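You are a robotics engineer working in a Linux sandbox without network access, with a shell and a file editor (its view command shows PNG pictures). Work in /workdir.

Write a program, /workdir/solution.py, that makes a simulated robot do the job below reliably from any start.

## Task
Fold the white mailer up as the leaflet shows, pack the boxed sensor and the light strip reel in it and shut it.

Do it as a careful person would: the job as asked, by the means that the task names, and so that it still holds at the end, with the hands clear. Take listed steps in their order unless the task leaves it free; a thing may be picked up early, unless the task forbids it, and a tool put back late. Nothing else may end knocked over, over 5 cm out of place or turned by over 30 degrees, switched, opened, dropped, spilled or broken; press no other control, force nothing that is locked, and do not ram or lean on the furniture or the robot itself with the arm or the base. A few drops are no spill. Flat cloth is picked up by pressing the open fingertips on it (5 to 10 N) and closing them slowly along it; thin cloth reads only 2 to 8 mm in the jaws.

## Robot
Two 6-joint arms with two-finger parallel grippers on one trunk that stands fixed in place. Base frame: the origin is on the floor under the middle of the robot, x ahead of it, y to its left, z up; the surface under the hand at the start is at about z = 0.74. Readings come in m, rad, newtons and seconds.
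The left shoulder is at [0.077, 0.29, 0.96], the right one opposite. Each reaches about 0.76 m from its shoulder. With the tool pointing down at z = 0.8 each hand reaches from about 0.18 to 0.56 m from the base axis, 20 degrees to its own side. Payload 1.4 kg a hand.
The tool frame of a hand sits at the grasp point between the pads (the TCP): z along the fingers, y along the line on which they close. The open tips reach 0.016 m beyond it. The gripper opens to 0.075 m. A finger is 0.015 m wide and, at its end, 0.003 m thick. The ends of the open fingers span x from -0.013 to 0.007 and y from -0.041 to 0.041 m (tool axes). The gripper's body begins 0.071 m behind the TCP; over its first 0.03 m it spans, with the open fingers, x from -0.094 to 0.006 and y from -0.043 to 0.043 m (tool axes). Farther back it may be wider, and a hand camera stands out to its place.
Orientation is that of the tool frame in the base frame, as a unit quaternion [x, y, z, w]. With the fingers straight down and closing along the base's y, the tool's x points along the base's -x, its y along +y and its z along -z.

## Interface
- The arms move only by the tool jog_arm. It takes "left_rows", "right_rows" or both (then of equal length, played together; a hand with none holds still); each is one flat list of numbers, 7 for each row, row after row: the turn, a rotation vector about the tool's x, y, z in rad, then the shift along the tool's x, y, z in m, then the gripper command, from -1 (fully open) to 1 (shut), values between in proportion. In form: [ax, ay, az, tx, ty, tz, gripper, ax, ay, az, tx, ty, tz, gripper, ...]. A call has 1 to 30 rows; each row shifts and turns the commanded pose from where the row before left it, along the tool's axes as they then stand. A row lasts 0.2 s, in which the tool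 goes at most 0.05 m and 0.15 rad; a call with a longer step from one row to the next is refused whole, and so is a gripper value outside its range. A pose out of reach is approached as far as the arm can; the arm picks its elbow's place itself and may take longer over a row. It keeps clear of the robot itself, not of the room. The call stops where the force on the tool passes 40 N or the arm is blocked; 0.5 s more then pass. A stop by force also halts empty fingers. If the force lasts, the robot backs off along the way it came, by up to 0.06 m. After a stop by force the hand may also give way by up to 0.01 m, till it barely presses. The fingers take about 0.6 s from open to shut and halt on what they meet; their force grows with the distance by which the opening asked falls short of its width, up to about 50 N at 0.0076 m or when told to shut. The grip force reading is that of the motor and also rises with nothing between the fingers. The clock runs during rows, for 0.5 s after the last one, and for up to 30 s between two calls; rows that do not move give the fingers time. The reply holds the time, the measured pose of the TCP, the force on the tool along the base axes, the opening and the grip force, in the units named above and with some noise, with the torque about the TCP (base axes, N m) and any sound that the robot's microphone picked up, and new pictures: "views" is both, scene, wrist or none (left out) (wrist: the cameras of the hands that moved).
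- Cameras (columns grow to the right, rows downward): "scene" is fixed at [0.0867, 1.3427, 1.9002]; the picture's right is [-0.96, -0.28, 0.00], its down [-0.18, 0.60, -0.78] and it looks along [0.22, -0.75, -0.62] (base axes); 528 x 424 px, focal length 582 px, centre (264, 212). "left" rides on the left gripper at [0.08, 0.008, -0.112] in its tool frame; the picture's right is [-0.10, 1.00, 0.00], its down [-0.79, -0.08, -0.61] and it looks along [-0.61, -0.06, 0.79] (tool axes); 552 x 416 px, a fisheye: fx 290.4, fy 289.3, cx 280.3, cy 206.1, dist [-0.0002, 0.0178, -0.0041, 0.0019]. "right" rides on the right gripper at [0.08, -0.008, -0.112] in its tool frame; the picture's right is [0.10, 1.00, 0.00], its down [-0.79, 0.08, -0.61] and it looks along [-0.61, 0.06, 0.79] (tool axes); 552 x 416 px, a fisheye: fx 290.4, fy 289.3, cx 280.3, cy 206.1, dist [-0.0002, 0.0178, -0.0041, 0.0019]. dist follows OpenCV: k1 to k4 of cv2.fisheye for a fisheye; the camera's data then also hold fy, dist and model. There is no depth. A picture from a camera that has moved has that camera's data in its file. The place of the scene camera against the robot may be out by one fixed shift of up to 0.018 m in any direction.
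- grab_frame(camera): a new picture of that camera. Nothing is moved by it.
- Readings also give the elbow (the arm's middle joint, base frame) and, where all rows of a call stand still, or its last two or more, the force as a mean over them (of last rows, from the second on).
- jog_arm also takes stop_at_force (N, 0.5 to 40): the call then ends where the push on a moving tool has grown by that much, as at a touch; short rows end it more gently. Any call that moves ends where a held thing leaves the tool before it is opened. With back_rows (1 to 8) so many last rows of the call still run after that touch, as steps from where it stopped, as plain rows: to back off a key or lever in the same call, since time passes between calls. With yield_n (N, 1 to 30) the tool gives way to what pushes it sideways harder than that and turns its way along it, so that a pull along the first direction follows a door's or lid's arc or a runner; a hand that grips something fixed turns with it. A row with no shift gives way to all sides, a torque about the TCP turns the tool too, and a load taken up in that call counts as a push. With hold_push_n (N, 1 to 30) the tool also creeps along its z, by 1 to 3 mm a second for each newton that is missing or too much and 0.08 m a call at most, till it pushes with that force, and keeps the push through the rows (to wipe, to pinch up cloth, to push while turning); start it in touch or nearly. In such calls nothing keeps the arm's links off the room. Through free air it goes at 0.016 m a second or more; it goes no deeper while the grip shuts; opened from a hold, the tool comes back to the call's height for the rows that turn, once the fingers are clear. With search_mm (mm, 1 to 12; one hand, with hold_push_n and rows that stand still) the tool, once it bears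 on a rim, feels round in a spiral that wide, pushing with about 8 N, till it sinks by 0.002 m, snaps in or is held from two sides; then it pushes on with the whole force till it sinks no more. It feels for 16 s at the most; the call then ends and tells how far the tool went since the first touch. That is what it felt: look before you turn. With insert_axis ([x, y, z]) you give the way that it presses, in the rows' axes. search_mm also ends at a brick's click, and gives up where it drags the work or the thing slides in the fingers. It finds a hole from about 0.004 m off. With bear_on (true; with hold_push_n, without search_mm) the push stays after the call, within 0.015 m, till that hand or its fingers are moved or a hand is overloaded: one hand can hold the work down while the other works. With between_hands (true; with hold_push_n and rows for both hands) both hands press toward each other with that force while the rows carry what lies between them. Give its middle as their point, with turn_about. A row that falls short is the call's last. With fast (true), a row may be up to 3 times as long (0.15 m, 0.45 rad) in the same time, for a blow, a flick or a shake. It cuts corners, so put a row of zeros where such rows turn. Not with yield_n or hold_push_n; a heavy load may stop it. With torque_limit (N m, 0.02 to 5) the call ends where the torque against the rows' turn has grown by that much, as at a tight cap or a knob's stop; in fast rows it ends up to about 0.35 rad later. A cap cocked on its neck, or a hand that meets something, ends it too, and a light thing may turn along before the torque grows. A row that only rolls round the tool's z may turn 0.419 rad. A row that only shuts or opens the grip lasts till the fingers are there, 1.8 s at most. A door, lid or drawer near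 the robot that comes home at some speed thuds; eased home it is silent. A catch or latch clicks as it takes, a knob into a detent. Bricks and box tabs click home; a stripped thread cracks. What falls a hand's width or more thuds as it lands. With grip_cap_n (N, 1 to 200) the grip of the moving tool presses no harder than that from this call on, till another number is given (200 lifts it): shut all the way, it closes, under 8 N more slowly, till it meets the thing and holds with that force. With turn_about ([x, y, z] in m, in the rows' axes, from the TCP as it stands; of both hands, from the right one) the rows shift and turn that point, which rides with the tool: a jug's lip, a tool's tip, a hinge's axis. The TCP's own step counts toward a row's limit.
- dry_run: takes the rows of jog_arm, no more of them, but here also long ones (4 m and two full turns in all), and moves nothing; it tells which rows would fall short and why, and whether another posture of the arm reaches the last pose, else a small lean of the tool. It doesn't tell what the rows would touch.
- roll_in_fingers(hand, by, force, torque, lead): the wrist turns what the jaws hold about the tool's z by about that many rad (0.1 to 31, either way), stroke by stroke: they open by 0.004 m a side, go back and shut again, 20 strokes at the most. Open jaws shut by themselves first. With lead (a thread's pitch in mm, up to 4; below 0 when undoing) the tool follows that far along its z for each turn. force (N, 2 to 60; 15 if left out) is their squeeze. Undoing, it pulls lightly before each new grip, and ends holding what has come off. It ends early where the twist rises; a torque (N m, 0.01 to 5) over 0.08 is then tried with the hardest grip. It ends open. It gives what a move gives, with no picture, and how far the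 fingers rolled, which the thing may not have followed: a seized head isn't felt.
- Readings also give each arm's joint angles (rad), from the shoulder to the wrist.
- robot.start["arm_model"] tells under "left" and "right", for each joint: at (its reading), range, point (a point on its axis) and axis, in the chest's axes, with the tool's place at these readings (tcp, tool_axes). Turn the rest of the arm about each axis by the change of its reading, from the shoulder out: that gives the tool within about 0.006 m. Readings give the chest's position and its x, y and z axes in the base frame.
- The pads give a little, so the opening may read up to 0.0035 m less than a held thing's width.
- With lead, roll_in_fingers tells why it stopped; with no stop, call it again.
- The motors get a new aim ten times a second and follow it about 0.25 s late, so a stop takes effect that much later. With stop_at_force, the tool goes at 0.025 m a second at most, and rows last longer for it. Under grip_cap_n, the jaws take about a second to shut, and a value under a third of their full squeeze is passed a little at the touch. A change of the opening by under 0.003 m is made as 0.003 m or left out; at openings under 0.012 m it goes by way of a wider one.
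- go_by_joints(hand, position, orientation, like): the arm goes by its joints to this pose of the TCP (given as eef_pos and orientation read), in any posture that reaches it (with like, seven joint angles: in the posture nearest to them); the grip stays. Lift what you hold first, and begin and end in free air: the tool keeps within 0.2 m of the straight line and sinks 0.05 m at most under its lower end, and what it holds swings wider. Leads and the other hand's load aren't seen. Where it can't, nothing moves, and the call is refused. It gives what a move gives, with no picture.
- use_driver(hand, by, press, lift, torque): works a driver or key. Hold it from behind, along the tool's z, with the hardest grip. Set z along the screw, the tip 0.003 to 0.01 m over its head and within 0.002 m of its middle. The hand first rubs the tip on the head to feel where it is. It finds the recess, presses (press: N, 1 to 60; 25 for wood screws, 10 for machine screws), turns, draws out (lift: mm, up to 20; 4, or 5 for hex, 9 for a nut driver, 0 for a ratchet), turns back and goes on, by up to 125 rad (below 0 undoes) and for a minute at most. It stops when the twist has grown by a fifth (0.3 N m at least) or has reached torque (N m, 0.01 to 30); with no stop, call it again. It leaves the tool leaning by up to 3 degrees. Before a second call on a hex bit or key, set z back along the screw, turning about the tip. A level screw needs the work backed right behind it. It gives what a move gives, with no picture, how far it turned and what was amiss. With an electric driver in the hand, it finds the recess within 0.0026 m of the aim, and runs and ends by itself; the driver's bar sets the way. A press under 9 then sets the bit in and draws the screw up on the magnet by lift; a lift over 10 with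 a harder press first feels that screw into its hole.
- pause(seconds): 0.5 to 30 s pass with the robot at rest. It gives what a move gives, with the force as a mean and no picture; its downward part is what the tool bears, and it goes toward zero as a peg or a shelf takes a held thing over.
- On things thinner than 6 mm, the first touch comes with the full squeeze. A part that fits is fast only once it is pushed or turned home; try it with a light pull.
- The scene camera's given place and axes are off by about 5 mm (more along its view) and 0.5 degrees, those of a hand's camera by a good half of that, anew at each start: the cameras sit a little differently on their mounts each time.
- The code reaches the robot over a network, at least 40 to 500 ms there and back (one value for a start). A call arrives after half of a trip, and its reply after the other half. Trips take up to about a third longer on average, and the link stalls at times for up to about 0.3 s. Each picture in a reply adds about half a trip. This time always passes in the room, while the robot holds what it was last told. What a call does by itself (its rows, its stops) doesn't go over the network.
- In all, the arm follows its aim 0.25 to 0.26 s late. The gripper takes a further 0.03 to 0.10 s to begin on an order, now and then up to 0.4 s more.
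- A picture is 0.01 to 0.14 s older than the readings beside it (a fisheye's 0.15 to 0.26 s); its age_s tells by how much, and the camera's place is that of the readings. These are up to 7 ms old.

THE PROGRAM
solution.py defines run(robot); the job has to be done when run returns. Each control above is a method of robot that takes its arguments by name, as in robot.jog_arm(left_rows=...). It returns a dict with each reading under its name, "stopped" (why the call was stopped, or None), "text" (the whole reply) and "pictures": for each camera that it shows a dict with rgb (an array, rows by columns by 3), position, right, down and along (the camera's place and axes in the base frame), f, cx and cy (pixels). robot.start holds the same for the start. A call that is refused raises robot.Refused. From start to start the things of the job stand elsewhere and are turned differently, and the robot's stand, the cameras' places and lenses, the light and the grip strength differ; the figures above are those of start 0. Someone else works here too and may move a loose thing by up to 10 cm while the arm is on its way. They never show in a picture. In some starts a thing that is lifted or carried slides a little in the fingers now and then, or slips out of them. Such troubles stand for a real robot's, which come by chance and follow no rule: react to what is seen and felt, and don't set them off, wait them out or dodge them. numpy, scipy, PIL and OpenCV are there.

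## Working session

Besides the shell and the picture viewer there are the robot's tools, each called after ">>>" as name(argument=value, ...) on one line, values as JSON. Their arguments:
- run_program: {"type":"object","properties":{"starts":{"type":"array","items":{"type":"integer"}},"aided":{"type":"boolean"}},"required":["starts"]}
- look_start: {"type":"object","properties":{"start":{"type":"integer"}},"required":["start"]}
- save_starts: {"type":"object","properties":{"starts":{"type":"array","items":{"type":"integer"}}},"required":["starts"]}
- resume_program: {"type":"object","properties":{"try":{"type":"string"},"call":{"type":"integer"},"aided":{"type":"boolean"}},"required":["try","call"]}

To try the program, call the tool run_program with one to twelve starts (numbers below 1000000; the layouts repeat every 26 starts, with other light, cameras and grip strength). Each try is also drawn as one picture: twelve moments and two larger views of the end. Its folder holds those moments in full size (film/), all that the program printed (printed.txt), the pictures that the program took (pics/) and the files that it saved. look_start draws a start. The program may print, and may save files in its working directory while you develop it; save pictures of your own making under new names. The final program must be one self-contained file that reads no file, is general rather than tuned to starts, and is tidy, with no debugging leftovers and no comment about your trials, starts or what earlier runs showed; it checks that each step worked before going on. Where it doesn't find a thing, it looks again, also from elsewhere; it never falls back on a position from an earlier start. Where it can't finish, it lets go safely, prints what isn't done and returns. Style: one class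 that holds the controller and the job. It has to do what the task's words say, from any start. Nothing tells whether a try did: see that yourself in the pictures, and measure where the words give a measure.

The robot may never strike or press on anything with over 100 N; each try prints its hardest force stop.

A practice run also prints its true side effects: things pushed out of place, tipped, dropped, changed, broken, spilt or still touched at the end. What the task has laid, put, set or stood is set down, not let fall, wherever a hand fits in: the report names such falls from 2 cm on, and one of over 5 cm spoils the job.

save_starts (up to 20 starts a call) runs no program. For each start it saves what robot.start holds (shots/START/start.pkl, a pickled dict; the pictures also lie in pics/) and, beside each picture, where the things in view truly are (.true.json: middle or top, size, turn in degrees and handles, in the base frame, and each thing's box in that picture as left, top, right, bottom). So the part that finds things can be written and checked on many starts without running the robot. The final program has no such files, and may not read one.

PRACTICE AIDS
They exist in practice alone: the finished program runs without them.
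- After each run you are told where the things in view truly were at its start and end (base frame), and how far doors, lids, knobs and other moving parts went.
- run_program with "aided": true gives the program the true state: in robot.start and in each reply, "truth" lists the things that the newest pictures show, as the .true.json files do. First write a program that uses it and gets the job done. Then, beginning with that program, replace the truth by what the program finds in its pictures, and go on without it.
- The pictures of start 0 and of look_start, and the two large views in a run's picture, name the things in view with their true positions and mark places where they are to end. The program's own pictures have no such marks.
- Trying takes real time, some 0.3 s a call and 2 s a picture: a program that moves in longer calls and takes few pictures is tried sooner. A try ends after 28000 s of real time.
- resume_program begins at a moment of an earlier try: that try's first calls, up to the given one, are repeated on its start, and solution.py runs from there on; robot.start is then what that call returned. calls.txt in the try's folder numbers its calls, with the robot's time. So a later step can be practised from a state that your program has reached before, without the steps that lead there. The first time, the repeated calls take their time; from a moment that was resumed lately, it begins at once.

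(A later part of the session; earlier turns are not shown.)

```bash
cd /workdir; cat src/c_job.py
```

```text
    # ---------------------------------------------------------------- keeping track of the mailer

    def seek_angle(self, view, panel, span):
        """Tries a panel at all angles of a span and takes the one that shows best. Tells whether the view bears on it."""
        angles, state, scores = np.arange(span[0], span[1] + 1, 2.5), self.state.copy(), []
        for state[ANGLE[panel]] in np.radians(angles):
            scores.append(self.match(view, state))
        expected = 3 * np.exp(-((angles - self.angle(panel)) / 15) ** 2)
        self.assume(panel, angles[np.argmax(scores + expected)], 4.5)
        return np.ptp(scores) > 4

    def refit(self, view):
        """Fits the state to a view, from where it is and from the likely shifts. Gives the edges found, or 0 if too few."""
        state, cov, best = self.state.copy(), self.cov.copy(), None
        for shift in [np.zeros(3)] + self.likely_shifts(view):
            self.state, self.cov = state.copy(), cov.copy()
            if shift.any():
                if np.linalg.norm((best[1][POSE] - state[POSE] - shift) * [1, 1, 150]) < 7:
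                    break
                self.state[POSE] += shift
                self.doubt(POSE, [6, 6, 0.05])
            fitted, spread, edges = self.fit(view, self.state, (8, 5, 4, 3) if shift.any() else (14, 9, 6, 4, 3))
            score = edges["found"].sum() - 0.3 * (~edges["found"]).sum() - 8 * shift.any()
            if best is None or score > best[0]:
                best = score, fitted, spread, edges
        found, outline = best[3]["found"], ~best[3]["rim"]
        self.note("edges", seen=best[3])
        good = found.sum() >= 35 and found[outline].sum() > 0.55 * outline.sum()
        self.state, self.cov = best[1:3] if good else (state, cov)
        return found.sum() * good

    def refit_from(self, view, indices, guesses, spread):
        """Fits the state to a view from several guesses of some of its entries, and keeps the best fit."""
        before = best = 0, self.state, self.cov
        for guess in guesses:
            self.state, self.cov = before[1].copy(), before[2].copy()
            self.forget(indices, guess, spread)
            best = max(best, (self.refit(view), self.state, self.cov), key=lambda fitted: fitted[0])
        _, self.state, self.cov = best
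        return best[0]

    def look(self, s, spans={}, widely=False):
        """Updates the estimate from a hand's picture, seeking the angles of some panels over spans of degrees.

        Tells whether the mailer and those panels were seen.
        """
        view = self.take_view(s)
        self.arrive(s, view["q"])
        if self.touched:
            self.doubt(POSE, [4, 4, 0.04])
            bent = [k for k in self.loose if abs(self.state[k]) > 0.05]
            self.doubt(bent, 0.03)
        good = self.refit(view)
        for panel, span in spans.items():
            good = good or self.refit_from(view, [ANGLE[panel]], np.radians(np.arange(*span, 20)), 0.15)
        if widely and not good:
            good = self.refit_from(view, POSE, self.state[POSE] + np.mgrid[-100:101:50, -100:101:50, :1].reshape(3, -1).T, [15, 15, 0.15])
        if spans:
            shown = [self.seek_angle(view, panel, span) for panel, span in spans.items()]
            good = self.refit(view) and all(shown)
        self.touched &= not good
        return bool(good)

    def see(self, s, spans={}):
        """Looks with a hand from where it is and, if that fails, from other places."""
        pose = self.where(s), self.axes(s), self.jaws[s]
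        if self.look(s, spans):
            return
        for x, y, z, heading, tilt in (330, 190, 230, 0, 15), (400, 230, 230, -60, 15), (300, 300, 300, -25, 15):
            self.hover({s: (*self.in_base((x, s * y, z), tool(s * heading, tilt)), 75)})
            if self.look(s, spans, widely=True):
                self.hover({s: pose})
                return
        raise Unfinished("the mailer is not to be seen as it should be")

    def overview(self, spans={}):
        """Looks at the mailer from above with both hands."""
        self.hover({s: (*self.in_base((330, s * 170, 240), tool(0, 18)), 75) for s in HAND})
        if not [s for s in HAND if self.look(s, spans)]:
            flat = abs(self.state[3:2 + len(PANELS)]).max() < 0.4
            if not (flat and self.find_blank(self.take_view(1))):
                self.see(1, spans)
            self.look(-1, spans)

    def find_blank(self, view):
        """Seeks the flat blank anywhere in a view."""
        before, best = (self.state.copy(), self.cov.copy()), None
        self.arrive(view["s"], view["q"])
        for pose in self.search_mailer(view):
            self.forget(POSE, pose, [50, 50, 0.2])
            state, cov, edges = self.fit(view, self.state, (20, 14, 9, 6, 4, 3))
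            found = edges["found"][~edges["rim"]]
            if found.sum() > 120 and found.mean() > 0.75 and (best is None or found.mean() > best[0]):
                best = found.mean(), state, cov
        self.state, self.cov = best[1:] if best else before
        return best is not None

    def survey(self, rise):
        """Looks over the table from several postures, which calibrates the arms. Tells whether the blank was found."""
        views = {s: [] for s in HAND}
        for x, y, z, heading, tilt in (310, 170, 300, 0, 12), (380, 130, 250, -50, 5), (330, 330, 300, 25, 10), (330, 170, 300, -10, 25):
            self.hover({s: (*self.in_base((x, s * y, z + rise), tool(s * heading, tilt)), 75) for s in HAND})
            for s in HAND:
                views[s].append(self.take_view(s))
        for s in HAND:
            self.calibrate_camera(views[s])
        views, found = [view for pair in zip(*views.values()) for view in pair], False
        for view in views:
            if not found:
                found = self.find_blank(view)
                continue
            self.arrive(view["s"], view["q"])
            state, cov, edges = self.fit(view, self.state, (30, 20, 14, 9, 6, 4, 3))
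            if edges["found"].sum() > 60 and edges["found"][~edges["rim"]].mean() > 0.75:
                self.state, self.cov = state, cov
        self.measure_table(views)
        for name in ITEMS:
            spotted = [each for each in (self.spot(name, view) for view in views) if each]
            if spotted:
                self.items[name] = max(spotted, key=lambda each: each[1])[0]
        return found

    def measure_table(self, views):
        """Finds the x at which the table top begins, and the x at which something stands on it behind the blank."""
        green, seen = (sum(self.table_map(view, view["green"] > level) for view in views) for level in (0.55, -np.inf))
        rows = np.flatnonzero((green[:, 75:275] > 0.5).sum(1) > 25)
        if len(rows):
            self.table_edge = 4.0 * rows[0] + 4
        origin, heading = self.frame()
        blank = np.zeros(green.shape, np.uint8)
        for outline in OUTLINE:
            corners = outline @ heading[:2, :2].T + origin[:2] + [0, 700]
            cv2.fillPoly(blank, [np.int32(corners[:, ::-1] / 4)], 1)
        taken = (green < 0.2 * seen) & (cv2.dilate(blank, np.ones((7, 7), np.uint8)) == 0)
        rows = np.flatnonzero(cv2.morphologyEx(np.uint8(taken), cv2.MORPH_OPEN, np.ones((3, 3), np.uint8))[165:, 155:196].any(1))
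        if len(rows):
            self.table_end = 660 + 4.0 * rows[0]

    # ---------------------------------------------------------------- handling card

    def in_base(self, place, axes):
        """A place and tool axes of the base frame (height over the table) in the mailer frame."""
        origin, heading = self.frame()
        return (np.add(place, [0, 0, TABLE]) - origin) @ heading, heading.T @ axes

    def axes(self, s):
        """The tool axes at which a hand aims, in the mailer frame."""
        return self.frame()[1].T @ self.aim[s][1]

    def aside(self, s):
        """The pose of a hand that keeps out of the way."""
        return *self.in_base((300, s * 330, 220), tool(0, 10)), self.jaws[s]

    def margin(self, s, place, axes):
        """How far (rad) the arm is from a limit with the fingertips at a place of the mailer frame."""
        origin, heading = self.frame()
        return inverse(s, origin + heading @ (place - axes @ TIP), heading @ axes)[1]

    def felt(self, s):
        """The force on a hand, in the mailer frame."""
        return np.array(self.reading[HAND[s] + "_force"]) @ self.frame()[1]

    def torque(self, s):
        """The torque (N mm) on a hand about its TCP, in the mailer frame."""
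        return np.array(self.reading[HAND[s] + "_wrist_torque"]) * 1000 @ self.frame()[1]

    def press(self, s, x, y, axes, force):
        """Holds flat card down with both open fingertips, rocking the hand until they bear evenly."""
        self.point[s] = lowest_edge(axes)
        self.settle(s, [(x, y, 40), (x, y, 10)], axes, 75, tolerance=1.5)
        self.move(s, (x, y, 2), stride=4, rest=0)
        self.move(s, (x, y, 2), force=-15 * Z, rest=1)
        rocker = unit(np.cross(axes[:, 1], Z))
        for _ in range(4):
            excess = self.torque(s) @ rocker / (15 * 75)
            if abs(excess) < 0.2:
                break
            axes = about(rocker, 3 * np.clip(excess, -0.6, 0.6)) @ axes
            self.move(s, (x, y, 2), axes, rest=0)
        self.move(s, (x, y, 2), force=-force * Z, rest=0)

    def pin(self, s, x, y, axes, force):
        """Holds flat card down with the shut fingertips."""
        self.point[s] = lowest_edge(axes)
        self.settle(s, [(x, y, 45), (x, y, 10)], axes, 0, tolerance=1.5)
        self.move(s, (x, y, 2), stride=4, rest=0)
        self.move(s, [(x, y, 2)] * 3, force=np.outer([0.2, 0.6, 1], -force * Z), rest=0)

    def land(self, s, place):
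        """Sets the working point down on a level surface, and learns from the touch how high the hand truly is."""
        self.move(s, [place] * 2, force=[0 * Z, -7 * Z], stride=4)
        self.arrive(s, self.read_joints(s))
        tcp, axes, points, joints = self.true_arm(s)
        row = np.zeros((1, STATE_SIZE))
        row[0, ARM[s] + JOINTS] = np.cross(joints, tcp + axes @ self.point[s] - points)[:, 2] @ self.error_basis(s, self.last_posture[s])
        miss = place[2] - self.where(s)[2] - 0.1 * self.felt(s)[2]
        self.note("land", miss, self.felt(s))
        if self.felt(s)[2] > 3 and abs(miss) < 8:
            self.learn(row, [miss], 0.6)

    def let_go(self, s, rise=80):
        """Takes the load off a hand that presses, and lifts it."""
        self.move(s, self.where(s) + np.outer([0, 6, rise], Z), force=(0, 0, 0), rest=0)

    def back_out(self, s, distance, gap=None):
        """Draws a hand back along its fingers."""
        self.move(s, self.where(s) - distance * self.axes(s)[:, 2], force=(0, 0, 0), jaws=gap, rest=0)

    def bench(self, lead):
        """The pose in which the mailer is worked on: square to the robot, its middle at least lead from the table's edge."""
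        best = np.clip(self.table_end - 297, 388, 402) if self.angle("back") < 30 else 410
        return np.array([max(best, self.table_edge + lead), 0, 0])

    def off(self, goal):
        """How far the mailer is from a pose, in units of what is still good enough."""
        return abs(np.r_[self.state[:2] - goal[:2], wrapped(self.state[2] - goal[2])] / [8, 15, 0.055]).max()

    def align(self, goal, grips):
        """Slides the blank to a pose."""
        for attempt in range(8):
            if self.off(goal) < 1 + attempt / 6:
                return
            self.drag(goal, grips)
            self.overview()
        raise Unfinished("the blank could not be slid into place")

    def drag(self, goal, choice):
        """Slides the blank toward a pose under a fingertip of each hand, as far as they reach with a choice of grips."""
        origin, heading = self.frame()
        swing, shift = wrapped(goal[2] - self.state[2]), np.r_[goal[:2] - origin[:2], 0] @ heading
        axes = {s: heading.T @ tool(-s * 10, 8, s * 6) for s in HAND}

        def route(grip, share, count=4):
            return np.array([shift * part + turn(swing * part * Z) @ grip + 3 * Z for part in np.linspace(0, share, count)])

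        def room(s, path):
            reach = min(self.margin(s, place + lift * Z, axes[s]) for place in path for lift in (-25, 90))
            return min(reach - 0.1, ((origin + path @ heading.T)[:, 0].min() - max(self.table_edge + 15, 310)) / 200)

        options = []
        for share in 1, 0.6, 0.35, 0.15:
            routes = [route(grip, share) for grip in choice]
            rooms = {s: [room(s, path) for path in routes] for s in HAND}
            for i, j in np.ndindex(len(choice), len(choice)):
                merit = min(rooms[1][i], rooms[-1][j], (((routes[i] - routes[j]) @ heading[1]).min() - 160) / 600)
                options.append((merit + share * (merit > 0), share, {1: choice[i], -1: choice[j]}))
        _, share, grips = max(options, key=lambda option: option[0])
        self.note("drag", _, share, *grips.values())
        paths = {s: route(grips[s], share, int(share * (np.linalg.norm(shift) + 160 * abs(swing)) / 18) + 2) for s in HAND}
        self.hover({s: (paths[s][0] + 85 * Z, axes[s], 0) for s in HAND})
        self.point = {s: lowest_edge(axes[s]) for s in HAND}
        self.play({s: self.plan(s, paths[s][0] + 9 * Z) for s in HAND})
        self.play({s: self.plan(s, [paths[s][0]] * 3, force=np.outer([0, -3, -9], Z), stride=4) for s in HAND}, rest=0)
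        first, extra = {s: self.where(s) for s in HAND}, {s: 4.5 * unit(paths[s][1] - paths[s][0]) for s in HAND}
        beyond = {s: 5 * unit(paths[s][-1] - paths[s][-2]) for s in HAND}
        for k in [*range(1, len(paths[1])), *[-1] * 6]:
            ahead = {s: paths[s][k] + first[s] - paths[s][0] + beyond[s] * (k < 0) for s in HAND}
            if k < 0 and max((ahead[s] - self.where(s)) @ unit(beyond[s]) for s in HAND) < 2:
                break
            if not self.play({s: self.plan(s, ahead[s], force=extra[s] - 9 * Z, stride=9) for s in HAND}, rest=0):
                break
            extra = {s: self.make_up(s, ahead[s], extra[s]) for s in HAND}
        last = {s: self.where(s) for s in HAND}
        self.play({s: self.plan(s, last[s] + np.outer([0, 8, 80], Z), force=(0, 0, 0)) for s in HAND}, rest=0)
        last = {s: last[s] - 1.4 * beyond[s] for s in HAND}
        before, after = (complex(*(each[1] - each[-1])[:2]) for each in (first, last))
        turned = np.angle(after / before)
        moved = (last[1] + last[-1] - turn(turned * Z) @ (first[1] + first[-1])) / 2
        self.forget(POSE, [*(origin + heading @ moved)[:2], wrapped(self.state[2] + turned)], [10, 10, 0.08])
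        self.note("expected", self.state[:2], np.degrees(self.state[2]))

    def pinch_up(self, s, edge, level, gap, lift):
        """Starts a fold: one fingertip presses inside the crease, the other pinches the free edge and lifts it."""
        hinge = s * X
        edge = np.add(edge, s * 4 * Y)
        self.point[s] = lowest_edge(level) + s * gap / 2 * Y
        self.settle(s, edge + 35 * Z, about(hinge, -3) @ level, gap, tolerance=2)
        self.look(s)
        self.settle(s, edge + 8 * Z, tolerance=1.2)
        self.move(s, [edge] * 2, force=[0 * Z, -6 * Z], stride=4, rest=0)
        roll = -3.0
        for _ in range(8):
            self.move(s, edge, about(hinge, roll) @ level, -25 * Z, stride=4, rest=0)
            share = 0.5 - self.torque(s) @ hinge / (25 * gap)
            self.note("share", roll, share, self.where(s), self.felt(s), trace=s)
            if 0.62 < share < 0.9:
                break
            roll += np.clip(3.5 * (0.76 - share), -1.2, 1.8)
        self.set_jaws(s, gap - 24, 8.5, 5)
        self.point[s] = lowest_edge(level) - s * self.gap(s) / 2 * Y
        place = self.where(s) * [1, 1, 0] + 2 * Z
        self.note("gap", self.gap(s), place, roll, share)
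        self.move(s, [place] * 3, [about(hinge, part) @ level for part in (roll + 2, 28, lift)], np.outer([-30, -30, -23], Z), swing=0.07)
        self.note("gap", self.gap(s), self.where(s), self.felt(s), peek=s)
        self.set_jaws(s, 75, rest=2)
        self.move(s, [place + 4 * Z, place + 45 * Z], [about(hinge, lift) @ level, about(hinge, 10) @ level], (0, 0, 0))

    def shovel(self, s, x, edge, crease, tilt, gap):
        """Slides the lower finger under a flap whose fold is started, and brings the upper one near its face."""
        axes = tool(0, tilt, s * 45)
        self.point[s] = lowest_edge(axes) + s * (gap / 2 + 3) * Y
        self.settle(s, [(x, s * (edge + 16), 35), (x, s * (edge + 13), 6)], axes, gap, tolerance=2)
        self.land(s, (x, s * (edge + 13), 0))
        self.move(s, (x, s * (edge + 13), 2), force=(0, 0, 0), rest=0)
        self.note("hover", self.where(s), self.felt(s))
        self.follow(s, [(x, s * y, 2.5) for y in np.linspace(edge, crease + 25, 3)], axes, (0, -s * 1.5, 0.5), stride=6)
        self.point[s] = TIP + s * 4.5 * Y
        self.move(s, (x, s * (crease + 12), 9.5), force=(0, -s * 2, 0), jaws=9, stride=2)

    def assume(self, panel, degrees, spread=8.0):
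        """Sets what a panel's angle should be after a step."""
        self.forget([ANGLE[panel]], np.radians(degrees), np.radians(spread))

    @staticmethod
    def until(done, trouble, tries=4):
        """Yields a try for as long as something is not done, and gives up when the tries are spent."""
        for attempt in range(tries):
            if done():
                return
            yield attempt
        if not done():
            raise Unfinished(trouble)

    def until_bent(self, panel, degrees, tries=4):
        """Yields a try for as long as a panel is not seen to stand at some angle or more."""
        name = panel if panel in MIDDLE_PANELS else f"{HAND[panel[1]]} {panel[0]}"
        return self.until(lambda: self.angle(panel) >= degrees, f"the {name} panel does not keep its fold", tries)

    def start_fold(self, panel):
        """Lifts the edge of a flap that lies flat far enough for a finger to get under it."""
        s, (edge, tilt, gap, lift) = panel[1], STARTED[panel]
        level = tool(0, max(tilt, 15 * (self.angle("back") > 30)))
        for _ in self.until_bent(panel, 10, tries=5):
            self.hover({s: (np.add(edge, [0, -s * 32, 85]), level, gap)})
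            self.pinch_up(s, edge, level, gap, lift)
            self.assume(panel, 17)
            self.see(s, {panel: (0, 45)})
```

```bash
cd /workdir; cat src/d_fold.py
```

```text
    # ---------------------------------------------------------------- the front and back walls

    def ear_path(self, angles, push=7.0):
        """Places, tool axes and forces with which the right jaws, holding the front ear, swing the front wall."""
        path = []
        for angle in angles:
            ear, slant = np.interp(angle, [0, 50], [45, 30]), np.interp(angle, [0, 20, 60], [10, 20, 45])
            place = self.on_card(("front ear", -1), (-95, -104, -1.5), {"front": angle, ("front ear", -1): ear})[0]
            path.append((place, about(Y, angle) @ tool(0, slant, ear - 90), push * about(Y, angle) @ Z))
        return zip(*path)

    def start_front(self):
        """Lifts the front wall by its ear, so that its edge stays off the table."""
        self.shovel(-1, -95, 141.5, 90, 10, 25)
        self.point[-1] = TIP - 1.5 * Y
        self.set_jaws(-1, 0, 30, 4)
        self.note("gap", self.gap(-1), self.where(-1))
        self.follow(-1, *self.ear_path([8, 18, 30, 44, 56, 66]))
        self.note("peak", self.where(-1), peek=1)
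        self.follow(-1, *self.ear_path([50, 34], push=1))
        self.assume("front", 28)
        self.assume(("front ear", -1), 20)
        self.set_jaws(-1, 16, rest=1)
        self.back_out(-1, 55, 25)

    def front_path(self, angles, push=None):
        """Places, tool axes and forces with which the shut right fingers swing the front wall.

        Up to half way they push on its free edge, which friction then carries up; farther on they push on its face.
        """
        path = []
        for angle in angles:
            axes = about(Y, -np.interp(angle, [40, 90, 140], [17, 5, -8])) @ tool(90, 28)
            edge, card = self.on_card("front", (-119, -55, -1.5), {"front": angle})
            face = self.on_card("front", (-106, -55, -5), {"front": angle})[0]
            depth = min(14, (edge[2] - 3) / -axes[2, 2])
            share, force = np.interp(angle, [75, 95], [0, 1]), push or np.interp(angle, [120, 145, 162], [4.5, 10, 20])
            along = np.interp(angle, [20, 45, 70], [5.5, 3.5, 0]) * card[:, 0]
            path.append(((1 - share) * (edge + axes @ [0, 3.5 + depth / 7, depth]) + share * face, axes, force * card[:, 2] + along))
        return zip(*path)

    def crease_front(self):
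        """Folds the front wall nearly onto the floor, from where it springs back to upright."""
        start = self.angle("front")
        angles = [start] + [angle for angle in (18, 25, 34, 46, 60, 74, 88, 104, 120, 134, 144, 152, 158, 162) if angle > start + 3]
        places, axes, forces = self.front_path(angles)
        self.point[-1] = lowest_edge(axes[0])
        self.settle(-1, [places[0] + [-8, 0, 50], places[0] - 8 * X], axes[0], 0, tolerance=2)
        self.move(-1, places[0], force=3 * X, stride=3, rest=0)
        self.follow(-1, places[1:], axes[1:], forces[1:], stride=6)
        self.robot.pause(seconds=2)
        self.note("peak", self.where(-1), peek=1)
        self.follow(-1, *self.front_path([150, 128, 104, 80], push=1))
        self.assume("front", 90)
        for s in HAND:
            self.assume(("front ear", s), -36, 12)
        self.move(-1, [self.where(-1) + [-10, 0, 50], (-60, -45, 130)], force=(0, 0, 0))

    def fold_front(self):
        for _ in self.until_bent("front", 80):
            started = self.angle("front") > 14
            if not started:
                self.align(self.bench(112), FLAT_GRIPS)
                self.hover({1: self.aside(1)})
                self.start_fold(("front ear", -1))
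            self.hover({1: ((20, 55, 85), tool(0, 8, 30), 0), -1: ((-95, -170, 90), tool(0, 10, -45), 25)})
            self.see(1)
            self.pin(1, 20, 25, tool(0, 8, 30), 28)
            if not started:
                self.start_front()
            self.hover({-1: ((-120, -100, 110), tool(60, 25), 0)})
            self.see(-1, {"front": (0, 110), ("front ear", -1): (-55, 45)})
            if self.angle("front") > 14:
                self.crease_front()
                self.see(-1, {"front": (0, 110)})
            self.let_go(1)

    def wing_path(self, angles, push=2.2):
        """Places, tool axes and forces with which the left jaws, as a fork round a wing of the lid, swing the back wall."""
        path = []
        for angle in angles:
            wing = np.interp(angle, [0, 10, 20, 40, 60, 80, 100, 130, 150], [45, 35, 25, 20, 15, 5, 0, -10, -16])
            slant = np.interp(angle, [0, 10, 20, 40, 60, 80, 140], [-25, -20, -10, 5, 15, 35, 45])
            place = self.on_card(("wing", 1), (185, 96, -1.5), {"back": angle, "lid": 0, ("wing", 1): wing})[0]
            path.append((place, about(Y, -angle) @ tool(0, -slant, 90 - wing), push * about(Y, -angle) @ Z))
        return zip(*path)

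    def start_back(self):
        """Lifts the back wall half way while the right hand holds the floor down, and keeps the wing in the left jaws."""
        self.start_fold(("wing", 1))
        self.hover({1: ((185, 170, 90), tool(0, 25, 45), 0), -1: ((-10, -20, 110), tool(0, 18), 75)})
        self.see(-1)
        self.press(-1, -10, -10, tool(0, 18), 20)
        self.shovel(1, 185, 136, 82, 25, 25)
        self.follow(1, *self.wing_path([3, 10, 20, 34, 50, 68, 84]))
        self.follow(1, *self.wing_path([66, 48], push=0.5))
        self.assume("back", 46)
        self.let_go(-1)

    def fork_wing(self):
        """Puts the left jaws round the wing of a back wall that is partly up."""
        (place,), (axes,), _ = self.wing_path([self.angle("back")])
        gap = np.interp(self.angle("back"), [15, 40], [40, 66])
        self.hover({1: (place + [0, 110, 30], axes, gap)})
        self.settle(1, [place - 60 * axes[:, 2], place], tolerance=3)
        self.set_jaws(1, 9)

    def fold_back(self):
        """Folds the back wall far over, from where it springs back to nearly upright."""
        for _ in self.until_bent("back", 60):
            self.start_back() if self.angle("back") < 15 else self.fork_wing()
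            self.hover({-1: ((0, -150, 75), tool(0, 10, -35), 0)})
            self.look(-1)
            self.pin(-1, 0, -149, tool(0, 10, -35), 28)
            self.follow(1, *self.wing_path([a for a in (48, 68, 88, 106, 122, 134, 143, 149) if a > self.angle("back") + 8]))
            self.note("peak", peek=-1)
            self.robot.pause(seconds=3)
            self.follow(1, *self.wing_path([130, 105, 80], push=0.7))
            self.assume("back", 76)
            self.assume(("wing", 1), 7)
            self.back_out(1, 65, 30)
            self.let_go(-1)
            self.hover({s: ((-15, s * 200, 140), tool(0, 12, s * 30), 0) for s in HAND})
            self.see(1, {"back": (0, 110), ("wing", 1): (-30, 50)})

    # ---------------------------------------------------------------- the ears

    def back_ear_path(self, s, angles, push=2.5):
        """Places, tool axes and forces with which shut fingers swing a back ear in."""
        path = []
        for angle in angles:
            share = np.clip(angle / 135, 0, 1)
            place, card = self.on_card(("back ear", s), (71, s * 130, -7), {("back ear", s): angle})
            path.append((place, tool(s * 15 * share, 38 * share, s * (43 - 15 * share)), push * card[:, 2]))
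        return zip(*path)

    def fold_back_ear(self, s):
        start = self.angle(("back ear", s))
        places, axes, forces = self.back_ear_path(s, [start] + [a for a in (20, 42, 64, 86, 106, 124, 140, 152) if a > start + 8])
        clear = places[0] - 12 * unit(forces[0])
        self.hover({s: (clear - 70 * axes[0][:, 2] + 30 * Z, axes[0], 0)})
        self.settle(s, [clear - 30 * axes[0][:, 2], clear], tolerance=2)
        self.follow(s, places[1:], axes[1:], forces[1:])
        self.note("peak", peek=s)
        self.follow(s, *self.back_ear_path(s, [125, 98, 70], push=0.5))
        self.assume(("back ear", s), 76)
        self.assume("back", self.angle("back"))
        self.back_out(s, 90)

    def front_ear_path(self, s, angles, wall=None):
        """Places and tool axes of jaws that hold a front ear from above."""
        path = []
        for angle in angles:
            place, card = self.on_card(("front ear", s), (-93, s * 124, 0), {("front ear", s): angle, "front": wall or self.angle("front")})
            path.append((place, card @ np.c_[-s * Y, -s * Z, X]))
        return zip(*path)

    def fold_front_ear(self, s):
        """The rear finger gets behind a front ear and sweeps it into the jaws, which turn it in."""
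        start = max(self.angle(("front ear", s)), 22)
        (behind, place), (_, axes) = self.front_ear_path(s, [self.angle(("front ear", s)) - 24, start])
        behind -= s * 30 * axes[:, 1]
        self.hover({s: (behind - 70 * axes[:, 2], axes, 60)})
        self.settle(s, behind, tolerance=2.5)
        self.move(s, place, jaws=12, stride=8, rest=0)
        self.set_jaws(s, 0, 20, 4)
        self.note("gap", self.gap(s))
        self.touched = True
        if self.gap(s) > 0.4:
            self.move(s, *self.front_ear_path(s, [a for a in range(30, 160, 18) if a > start], 87), swing=0.14, rest=4)
            self.note("peak", peek=-s)
            self.move(s, *self.front_ear_path(s, [135, 115], 87), swing=0.14, rest=0)
            self.move(s, *self.front_ear_path(s, [100, 85], 92), swing=0.14)
            self.assume(("front ear", s), 85)
        self.set_jaws(s, 30)
        self.move(s, self.where(s) + 60 * Z)

    def fold_ears(self, s):
        """Turns in both ears of one side while the other hand holds the blank down."""
        back, front = ("back ear", s), ("front ear", s)
        if self.angle(back) > 62 and self.angle(front) > 70:
            return
        self.hover({hand: ((-15, hand * 200, 140), tool(0, 12, hand * 30), 0) for hand in HAND})
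        self.see(-s)
        self.pin(-s, -15, -s * 149, tool(0, 12, -s * 32), 26)
        self.see(s, {front: (-55, 100)})
        for _ in self.until_bent(back, 62):
            self.fold_back_ear(s)
            self.see(s, {"back": (40, 100), back: (-10, 110)})
        for _ in self.until_bent(front, 70):
            self.fold_front_ear(s)
            self.see(s, {"front": (65, 105), front: (-55, 110)})
        self.let_go(-s)

    # ---------------------------------------------------------------- the side walls

    def hold_by_ear(self, s):
        """Takes a back ear and presses it onto the floor, which holds the mailer with its back wall upright."""
        def place(wall, ear):
            return self.on_card(("back ear", s), (88, s * 127, 0), {"back": wall, ("back ear", s): ear})[0]

        for _ in range(3):
            self.hover({s: ((-20, s * 90, 140), tool(0, 22), 34)})
            self.see(s)
            wall = self.angle("back")
            start, axes = place(wall, self.angle(("back ear", s))), tool(0, np.interp(wall, [62, 92], [22, 38]))
            self.settle(s, [start - 70 * axes[:, 2], start], axes, tolerance=2.5)
            self.set_jaws(s, 0, 35, 5)
            self.note("gap", self.gap(s))
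            if self.gap(s) > 0.4:
                self.move(s, [place(80, 88), place(92, 88), place(92, 88)], tool(0, 38, -s * 3), [-X, -X - 4 * Z, -10 * Z], stride=8)
                self.assume("back", 85, 6)
                self.assume(("back ear", s), 92, 6)
                return
            self.release(s)
        raise Unfinished("the mailer could not be held by its ear")

    def hold_by_wall(self, s, x, z, tilt, goal):
        """Takes a finished side wall from above, slides the tray to a pose, and holds it down there."""
        axes, place = tool(0, tilt), np.array([x, s * 90, z])
        for _ in range(3):
            self.hover({s: (place + [-15, s * 10, 70], axes, 36)})
            self.see(s)
            self.settle(s, [place + [-8, 0, 45], place], tolerance=2)
            self.set_jaws(s, 0, 45, 5)
            self.note("gap", self.gap(s))
            if 5 < self.gap(s) < 14:
                place = self.where(s)
                if self.off(goal) > 1:
                    self.forget(POSE, goal, [4, 4, 0.04])
                self.move(s, [place] * 2, axes, [0 * Z, -10 * Z], stride=8, swing=0.05)
                return
            self.release(s)
        raise Unfinished("the mailer could not be held by its wall")

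    def release(self, s):
        """Lets go of the ear or wall that a hand holds."""
        self.move(s, self.where(s), force=(0, 0, 0), rest=0)
        self.set_jaws(s, 32)
        self.move(s, self.where(s) + [-20, 0, 70], rest=0)

    def side_path(self, s, angles, push=2.3):
        """Places, tool axes and forces with which the jaws, as a fork round the inner wall, swing the outer wall."""
        path = []
        for angle in angles:
            inner, tilt = np.interp(angle, [0, 40], [45, 10]), np.interp(angle, [14, 74], [15, ROLL_TILT + 3])
            place = self.on_card(("inner", s), (-5, s * 178, -1.5), {("outer", s): angle, ("top", s): 0, ("inner", s): inner})[0]
            path.append((place, tool(0, tilt, s * (90 - angle - inner)), push * about(X, s * angle) @ Z))
        return zip(*path)

    def start_side(self, s):
        """Lifts the outer wall to upright, from where it springs back half way."""
        self.shovel(s, -5, 221, 164, 15, 45)
        self.follow(s, *self.side_path(s, [5, 14, 26, 42, 58, 74, 88]))
        self.note("peak", peek=-s)
        self.follow(s, *self.side_path(s, [66, 44], push=0.4))
        self.assume(("outer", s), 42)
        self.assume(("inner", s), 19)
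        self.back_out(s, 75, 25)

    def roll_path(self, s, steps):
        """Places of the inner fingertip on the inner wall, tool axes, forces and openings.

        A step holds the outer, top and inner angle, the distance from the inner crease, the tool's lean, the force, and
        the opening. With no opening given, the other finger holds the outer wall upright.
        """
        path = []
        for outer, top, inner, along, lean, force, gap in steps:
            angles = {("outer", s): outer, ("top", s): top, ("inner", s): inner}
            place, card = self.on_card(("inner", s), (ROLL_X, s * (163 + along), -1.5), angles)
            push = force * (-Z if gap is None else card[:, 2])
            gap = (96 - s * place[1]) / np.cos(np.radians(lean)) if gap is None else gap
            path.append((place, tool(0, ROLL_TILT, s * lean), push, gap))
        return zip(*path)

    def roll_side(self, s):
        """Raises the outer wall, bends its top over, and sweeps the inner wall down.

        The stiff crease on top gives only while the finger pushes close to it. For the sweep the finger slides far out,
        since the tabs get over the floor only when they are pushed from close by.
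        """
        raising = [(self.angle(("outer", s)) - 14, 0, 20, 16, 68, 0, 0), (56, 2, 22, 15, 66, 2, 0), (72, 2, 22, 15, 60, 2.2, 20),
                   (89, 4, 23, 15, 52, 2.5, 45)]
        bending = [(90, top, inner, 14, 45, force, 45) for top, inner, force in
                   ((10, 28, 6), (20, 31, 10), (38, 33, 12), (62, 35, 13), (90, 35, 13))]
        sweeping = [(90, *step, None) for step in ((72, 25, 18, 38, 2), (68, 24, 34, 26, 1.5), (68, 24, 50, 18, 1.5), (86, 29, 50, 15, 2),
                                                   (97, 39, 49, 11, 2.5), (97, 56, 48, 5, 2), (97, 66, 47, -3, 1))]
        places, axes, forces, gaps = self.roll_path(s, raising + bending)
        self.point[s] = TIP
        self.move(s, [(ROLL_X, s * 250, self.where(s)[2]), places[0] - 50 * axes[0][:, 2], places[0]], axes[0], jaws=0)
        self.follow(s, places[1:], axes[1:], forces[1:], gaps[1:], finger=-s)
        self.follow(s, *self.roll_path(s, sweeping), finger=-s)

    def squeeze_side(self, s):
        """Squeezes the inner wall against the outer one, rocking it until its tabs are at their slots, and lets go."""
        self.point[s] = TIP
        place = np.array([ROLL_X, s * 89, self.where(s)[2]])
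        self.set_jaws(s, 0, 35, 5)
        self.note("squeezed", self.gap(s), self.where(s), side=s)
        for lean in -8, 8, -8, 8, -8:
            if self.gap(s) < 12:
                break
            self.move(s, place, tool(0, ROLL_TILT, s * lean), (0, 0, 0), swing=0.05, rest=2)
            self.note("rocked", self.gap(s), self.where(s), side=s)
        self.move(s, place, tool(0, ROLL_TILT, -s * 6), -12 * Z, swing=0.05, rest=2)
        self.note("leant", self.gap(s), self.where(s), side=s)
        self.move(s, place, force=-2 * Z)
        self.set_jaws(s, 26, rest=3)
        self.note("open", self.gap(s), self.where(s), side=s)
        self.move(s, [(ROLL_X, s * 90, 25), (ROLL_X, s * 90, 110)], tool(0, ROLL_TILT), (0, 0, 0), rest=2)

    def side_closed(self, s):
        """Looks whether a side that was rolled stands closed or has sprung open."""
        for ear in "front ear", "back ear":
            self.assume((ear, s), 88, 3)
        self.doubt(POSE, [4, 4, 0.04])
        shapes = np.radians([(90, 82, 98), (52, 58, 48), (50, 28, 68)])
        self.refit_from(self.take_view(s), [ANGLE[name, s] for name in ("outer", "top", "inner")], shapes, 0.07)
        self.see(s)
        return self.angle(("outer", s)) > 80

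    def click_side(self, s):
        """Presses the tabs home from the top of the wall."""
        axes = tool(0, ROLL_TILT)
        self.point[s] = lowest_edge(axes)
        self.settle(s, (ROLL_X, s * 88, 75), axes, 0)
        self.move(s, (ROLL_X, s * 88, 68), stride=3, rest=0)
        self.move(s, [(ROLL_X, s * 88, 67)] * 3, force=np.outer([-6, -13, -20], Z), rest=2)
        self.note("pressed", self.where(s), side=s)
        self.let_go(s, 45)

    def lock(self, s):
        """Notes that a side is locked, so that its panels and the walls at its ears move no more."""
        self.locked.add(s)
        for panel in "front", "back", *((name, s) for name in SIDE_PANELS if name != "wing"):
            self.assume(panel, 89.7, 0.3)
            self.loose.discard(ANGLE[panel])

    def fold_side(self, s):
        """Rolls one side over its ears until its tabs click home, while the other hand holds the mailer."""
        outer, inner = ("outer", s), ("inner", s)
        beside = (-5, s * 240, 110), tool(0, 15, s * 45), 25
        if s in self.locked:
            return
        if not self.locked:
            self.align(self.bench(62), SIDE_GRIPS)
        self.hover({s: beside})
        self.hold_by_wall(-s, -12, 35, 32, self.bench(62)) if -s in self.locked else self.hold_by_ear(-s)
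        self.see(s)
        for _ in self.until(lambda: s in self.locked, f"the tabs of the {HAND[s]} side do not click home"):
            for _ in self.until_bent(outer, 25):
                self.start_fold(inner)
                self.hover({s: beside})
                self.start_side(s)
                self.see(s, {outer: (0, 95)})
            self.clicks = 0
            self.roll_side(s)
            self.squeeze_side(s)
            if self.side_closed(s):
                self.click_side(s)
            if self.clicks and self.side_closed(s):
                self.lock(s)
            else:
                self.hover({s: beside})
        self.release(-s)
```

```bash
cd /workdir; cat src/e_lid.py src/g_run.py src/z_dev.py
```

```text
    # ---------------------------------------------------------------- shutting

    def tuck_path(self, s, steps, push):
        """Places, tool axes and forces with which jaws that hold the tuck flap give it and the lid these angles."""
        path = []
        for lid, tuck in steps:
            place = self.on_card("tuck", (264, s * 53, 0), {"lid": lid, "tuck": tuck})[0]
            slope = max(lid + tuck, 0)
            path.append((place, about(Y, -slope) @ tool(-s * 90, np.interp(slope, [0, 75], [64, 52])), push * about(Y, -lid) @ X))
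        return zip(*path)

    def fold_tuck(self, s):
        lid, tuck = self.angle("lid"), self.angle("tuck")
        (place,), (axes,), _ = self.tuck_path(s, [(lid, tuck)], 0)
        self.hover({s: (place - 70 * axes[:, 2], axes, 56)})
        self.settle(s, place, tolerance=3)
        self.set_jaws(s, 0, 45, 5)
        self.note("gap", self.gap(s))
        steps = [(np.interp(angle, [tuck, 115], [lid, -38]), angle) for angle in np.linspace(tuck, 115, 6)[1:]]
        self.move(s, *self.tuck_path(s, steps, 3.5), swing=0.1, rest=6)
        self.note("peak", self.where(s), peek=-s)
        self.move(s, *self.tuck_path(s, [(-22, 88), (-6, 62)], 0), swing=0.14)
        self.assume("tuck", 60)
        self.assume("lid", -10)
        self.set_jaws(s, 30)
        self.back_out(s, 70)

    def wing_swing(self, s):
        """Places of the front fingertip, forces and openings with which it swings a wing in."""
        start, lid, path = self.angle(("wing", s)), self.angle("lid"), []
        for angle in [start - 22, start] + [a for a in (20, 36, 52, 68, 84, 100, 116, 132) if a > start + 8]:
            push, radius = np.interp(angle - start, [0, 25], [0, 3.8]), np.interp(angle, [20, 52, 84, 116], [39, 40, 37, 34])
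            give = 3.2 * push * max(np.cos(np.radians(angle)), 0) + np.interp(angle, [100, 132], [0, max(3 - lid, 0)])
            place, card = self.on_card(("wing", s), (173, s * (82 + radius), -3.5), {"lid": lid + give, ("wing", s): angle})
            path.append((place, push * card[:, 2], np.interp(angle, [20, 66, 84, 100, 116, 132], [36, 58, 58, 50, 39, 33])))
        return zip(*path)

    def fold_wing(self, s, axes):
        """The front finger swings a wing round, the rear one passes behind the lid, and the jaws crease the wing against it."""
        places, forces, gaps = self.wing_swing(s)
        self.point[s] = TIP + s * gaps[0] / 2 * Y
        self.move(s, places[0] - 45 * axes[:, 2], axes, (0, 0, 0), gaps[0], rest=2)
        self.look(s)
        lid, (places, forces, gaps) = self.angle("lid"), self.wing_swing(s)
        self.settle(s, places[0], tolerance=3)
        self.follow(s, places[1:], axes, forces[1:], gaps[1:], finger=s, within=3.5)
        self.note("swung", places[-1] - self.where(s), peek=s)
        rear = self.on_card("lid", (177, s * 52, -1.5), {"lid": 3})[0]
        self.point[s] = TIP - s * 11 * Y
        self.move(s, rear, force=(0, -s * 2, 0), jaws=22, stride=5)
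        self.set_jaws(s, 0, 25, 10)
        self.note("creased", self.gap(s), self.where(s), peek=s)
        self.point[s] = TIP - s * 37 * Y
        self.move(s, rear + 10 * X, force=(0, 0, 0), jaws=74, stride=8)
        self.back_out(s, 75)
        self.assume(("wing", s), 88, 5)
        self.assume("lid", (lid + 3) / 2, 5)

    def fold_flaps(self, s):
        """Turns in the tuck flap and one wing of the lid while the other hand holds the tray."""
        wing, flipped = ("wing", s), about(Y, -9) @ tool(-s * 99, 52) @ about(Z, 180)
        if self.angle("tuck") >= 48 and self.angle(wing) >= 86:
            return
        beside = (30, s * 200, 210), tool(-s * 75, 50), 75
        self.hover({s: beside})
        self.hold_by_wall(-s, -22, 44, 45, self.bench(80))
        self.see(s, {"lid": (-35, 25)})
        for _ in self.until_bent("tuck", 48):
            self.fold_tuck(s)
            self.hover({s: beside})
            self.see(s, {"lid": (-35, 25), "tuck": (0, 100)})
        self.hover({s: ((50, s * 210, 180), flipped, 36)})
        for _ in self.until_bent(wing, 86):
            self.see(s, {wing: (-30, 110)})
            self.fold_wing(s, flipped)
            self.hover({s: ((30, s * 180, 175), flipped, 60)})
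            self.see(s, {"lid": (-25, 25), wing: (-10, 115)})
        self.hover({s: ((30, s * 230, 180), flipped, 60)})
        self.hover({s: beside})
        self.release(-s)

    def corner_path(self, s, steps):
        """Places of the front fingertip on the tuck flap, tool axes, forces, and openings that put the rear one on the lid."""
        path = []
        for lid, tuck, play in steps:
            angles, pitch = {"lid": lid, "tuck": tuck}, np.interp(lid, [0, 20, 70], [3, 3, 38])
            place, flap = self.on_card("tuck", (273, s * 15, -1.5), angles)
            corner, top = self.on_card("lid", (229.5, 0, -1.5), angles)
            gap = (place - corner) @ top[:, 2] / np.cos(np.radians(lid - pitch)) + play
            force = np.interp(tuck, [60, 115], [0, 4.5]) * flap[:, 2] + 3 * (play == 0) * top[:, 2]
            path.append((place, about(Y, -pitch) @ tool(-s * 90, 35), force, min(gap, 72)))
        return zip(*path)

    def lower_lid(self, s):
        """Holds the tuck flap well in while the lid comes down, until it is behind the front wall, and presses the lid home."""
        lid, tuck = self.angle("lid"), self.angle("tuck")
        steps = [(lid, tuck - 20, 30)] + [(lid + 2, angle, 22) for angle in np.linspace(tuck + 5, 120, 4)]
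        steps += [(angle, 122, 0) for angle in (8, 18, 28, 40, 52, 62, 69) if angle > lid + 2]
        places, axes, forces, gaps = self.corner_path(s, steps)
        self.point[s] = TIP - s * gaps[0] / 2 * Y
        self.settle(s, [places[0] + [0, s * 40, 25], places[0]], axes[0], gaps[0], tolerance=3)
        self.follow(s, places[1:], axes[1:], forces[1:], gaps[1:], finger=-s)
        self.note("lowered", self.gap(s), peek=-s)
        self.point[s] = TIP + s * gaps[-1] / 2 * Y
        for lid, pitch, gap in (72, 22, 56), (78, 8, 66), (86, 0, 70), (90, 0, 70):
            place, top = self.on_card("lid", (193, s * 15, -4), {"lid": lid})
            self.point[s] = TIP + s * gap / 2 * Y
            self.move(s, place, about(Y, -pitch) @ tool(-s * 90, 35), 5 * top[:, 2], gap, stride=6, rest=0)
            self.note("pushed", place - self.where(s), peek=-s)
        self.move(s, [place] * 2, force=np.outer([-12, -20], Z), rest=3)
        self.note("pressed", place - self.where(s), peek=-s)
        self.let_go(s, 60)
        self.assume("lid", 90, 2)
        self.assume("tuck", 90, 2)

    def shut(self):
        for s in HAND:
            self.fold_flaps(s)
        for _ in self.until_bent("lid", 85, tries=3):
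            self.hover({1: ((-10, 170, 230), tool(-80, 30), 70), -1: ((-40, -230, 180), tool(30, 20), 75)})
            self.see(-1)
            self.see(1)
            self.lower_lid(1)
            self.hover({1: ((-20, 170, 150), tool(-75, 55), 75)})
            self.see(1, {"lid": (-10, 92)})

    # ---------------------------------------------------------------- the job

    def prepare(self):
        """Finds everything and clears the room that the blank needs."""
        if not any(self.survey(rise) for rise in (0, 50, -40)):
            raise Unfinished("the flat mailer is not to be seen")
        self.note("table", self.table_edge, self.table_end, *self.items.values())
        for name in ITEMS:
            self.make_room(name)

    def fold(self):
        self.fold_front()
        if self.angle("back") < 15:
            self.align(self.bench(62), SIDE_GRIPS)
            for s in -1, 1:
                self.hover({-s: self.aside(-s)})
                self.start_fold(("inner", s))
        self.fold_back()
        for s in -1, 1:
            self.fold_ears(s)
        for s in -1, 1:
            self.fold_side(s)

    def retire(self):
        """Lets go of everything and takes both hands out of the way."""
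        for s in HAND:
            self.move(s, self.where(s), force=(0, 0, 0), rest=0)
            self.set_jaws(s, min(max(self.gap(s) + 20, self.jaws[s]), 75))
            self.let_go(s, np.clip(130 - self.where(s)[2], 10, 90))
        for s in HAND:
            self.hover({s: self.aside(s)})

    def work(self):
        steps = [("finding the things", self.prepare), ("folding the mailer", self.fold), ("packing it", self.fill), ("shutting it", self.shut)]
        try:
            while steps:
                steps[0][1]()
                steps.pop(0)
        except (Unfinished, self.robot.Refused) as trouble:
            print(f"Stopped because {trouble}. Not done: {', '.join(name for name, _ in steps)}.")
        self.retire()


def run(robot):
    MailerJob(robot).work()

import pickle, os, glob, traceback
np.set_printoptions(precision=1, suppress=True, linewidth=200)
TRUE={'front':'front wall','back':'back wall','lid':'lid','tuck':'tuck flap'}; SHORT={'front':'F','back':'B','lid':'LID','tuck':'TUCK'}
for _s in HAND:
    for _n,_t,_k in (('front ear','front ear','fe'),('back ear','back ear','be'),('outer','outer wall','o'),('top','wall top','t'),('inner','inner wall','i'),('wing','lid wing','w')):
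        TRUE[_n,_s]=HAND[_s]+' '+_t; SHORT[_n,_s]=HAND[_s][0].upper()+_k
class Spy:
    def __init__(s,r,j): s.r=r; s.j=j; s.start=r.start; s.Refused=r.Refused
    def __getattr__(s,n):
        def f(**k):
            o=getattr(s.r,n)(**k); s.j.calls+=1; s.j.soak(o)
            if n=='jog_arm':
                x=[l for l in o['text'].split('\n') if l and not l.startswith(('left_','right_','t:','chest','pictures','stops so')) and 'joints allow' not in l]
                if x or o['stopped']: print('   !!',s.j.calls,str(x)[:170])
            return o
        return f
class Dev(MailerJob):
    def __init__(s,robot):
        s.calls=0; s.truth={}; s.shots=[]; s.fresh=set(); s.quiet=False; s.trace=0; s.peeks=True; s.said={}; s.lastck=-9; s.stop_at=None
        super().__init__(Spy(robot,s))
        if robot.start['t']>0:
            key=lambda f:(round(abs(float(f[12:].split('_')[0])-robot.start['t'])*0.01+abs(float(f[12:-4].split('_')[1])-robot.start['left_eef_pos'][0]),3),-os.path.getmtime(f))
            s.__dict__.update(pickle.load(open(min(glob.glob('/workdir/ck/*.pkl'),key=key),'rb'))); s.quiet=False; s.lastck=s.calls
            for h in list(s.locked): s.lock(h)
        s.soak(robot.start)
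    def soak(s,r):
        for t in r.get('truth',[]) or []:
            n=t['name'].replace('white mailer ',''); s.truth[n]=t; s.fresh.add(n)
        seen={t['name'].replace('white mailer ',''):t for t in r.get('truth',[]) or []}
        for w in('front','back'):
            for h in HAND:
                e=seen.get(TRUE[w+' ear',h])
                if e and TRUE[w] not in seen and 'white mailer' in s.truth:
                    x=np.array(e['axis'])*h*(1 if w=='back' else -1); d=np.radians(s.truth['white mailer']['yaw']+90)
                    s.truth[TRUE[w]]=dict(s.truth.get(TRUE[w],{}),now=np.degrees(np.arctan2(x[2],(x[0]*np.cos(d)+x[1]*np.sin(d))*(1 if w=='back' else -1)))); s.fresh.add(TRUE[w])
    def ck(s,name=''):
        if s.calls==s.lastck: print('==',name); return
        s.reading=s.robot.pause(seconds=0.5); s.lastck=s.calls
        pickle.dump({k:v for k,v in s.__dict__.items() if not callable(v) and k not in('robot','reading','shots','trace','peeks','quiet','stop_at','lastck','said')},open('/workdir/ck/%.2f_%.4f.pkl'%(s.reading['t'],s.reading['left_eef_pos'][0]),'wb'))
        print('== CK',name,s.calls,s.reading['t'])
    def make_view(s,h,pic):
        s.shots.append(dict(cam=HAND[h],pic=pic,tag=str(s.calls),read={k:v for k,v in s.reading.items() if k not in('pictures','truth')},truth=dict(s.truth),fresh=set(s.fresh),state=s.state.copy(),cov=s.cov.copy(),rising={k:v.copy() for k,v in s.rising.items()},white=dict(s.white),touched=s.touched))
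        return super().make_view(h,pic)
    def peek(s,*cams,tag='peek'):
        s.fresh=set()
        for c in cams:
            p=s.robot.grab_frame(camera=HAND.get(c,c))['pictures'][HAND.get(c,c)]
            if c in HAND: w=dict(s.white); s.make_view(c,p); s.white=w
            else: s.shots.append(dict(cam=c,pic=p,tag=str(s.calls)))
        s.show(tag)
    def show(s,tag=''):
        m=s.truth.get('white mailer'); a=[]
        for p,n in TRUE.items():
            e=s.angle(p); t=s.truth[n]['now'] if n in s.fresh else None
            if t is not None:
                bad=tag!='peek' and abs(t-e)>4.5
                if bad or abs(t-s.said.get(p,0))>2.5: a.append('%s=%d'%(SHORT[p],round(t))+('(%d)!'%round(e) if bad else '')); s.said[p]=t
            elif not m and abs(e-s.said.get(p,0))>3.5 and tag!='peek': a.append('%s~%d'%(SHORT[p],round(e))); s.said[p]=e
        err=''
        if m and 'white mailer' in s.fresh:
            h=s.frame()[1]; err='d %s %.1f'%(np.round((np.array(m['centre'])*1000-s.frame()[0])@h+[0,3,0])[:2].astype(int),(m['yaw']+90-np.degrees(s.state[2])+180)%360-180)+(' tilt %d'%m['tilt'] if m['tilt'] else '')
        print('  #%d'%(len(s.shots)-1),tag,' '.join(a),'| %.0f %.0f %.1f'%(*s.state[:2],np.degrees(s.state[2])),err)
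    def look(s,h,spans={},widely=False):
        s.fresh=set(); ok=super().look(h,spans,widely); s.shots[-1].update(spans=spans,ok=ok,after=s.state.copy())
        s.show(HAND[h][0].upper()+('look' if ok else 'LOOKFAIL')); return ok
    def note(s,tag,*v,peek=None,trace=None,side=None,seen=None):
        if seen is not None: s.seen=seen; return
        if s.quiet or (trace and not s.trace): return
        if trace and s.trace==3: side,trace=trace,None
        if trace and s.trace>1: s.fresh=set(); [s.robot.grab_frame(camera=c) for c in ('scene',HAND[-trace])]; tag=' '.join('%s=%d'%(SHORT[p],round(s.truth[n]['now'])) for p,n in TRUE.items() if n in s.fresh and abs(s.truth[n]['now']-s.angle(p))>3)
        if side and s.truth: s.robot.grab_frame(camera=HAND[side]); v=(*v,[s.truth.get(TRUE[p,side],{}).get('now',0) for p in ('outer','top','inner')])
        print('  ',tag,*[np.round(x*1.,2) if np.ndim(x)==0 else np.round(x,1) for x in v])
        if peek is not None and s.peeks and s.truth: s.peek(peek)
    def say(s,h): print('  ',HAND[h][0],s.where(h),'F',np.array(s.reading[HAND[h]+'_force'])@s.frame()[1],'g%.1f'%s.gap(h))
def _stage(n):
    def f(s,*a):
        name=n+(str(a) if a else '').replace(',','')
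        s.ck(name)
        assert name!=s.stop_at
        return getattr(MailerJob,n)(s,*a)
    setattr(Dev,n,f)
for _n in('make_room','fold_front','fold_back','fold_ears','fold_side','roll_side','pack','fold_flaps','lower_lid'): _stage(_n)
def rest(j):
    j.fold(); j.fill(); j.shut(); j.retire()
def run(robot):
    import sys
    out=sys.stdout
    if SILENT: sys.stdout=open('log.txt','w',buffering=1)
    j=Dev(robot); end='DONE'
    try: exp(j)
    except AssertionError: end='ASSERT'
    except Unfinished as e: end='UNFINISHED %s'%e; j.peek('scene',1,-1)
    except Exception: end=traceback.format_exc()[-600:]
    finally:
        pickle.dump(j.shots,open('shots.pkl','wb')); print(end)
        if SILENT: sys.stdout=out; print(end,'| looks failed',sum(not x.get('ok',True) for x in j.shots))
SILENT=False
```

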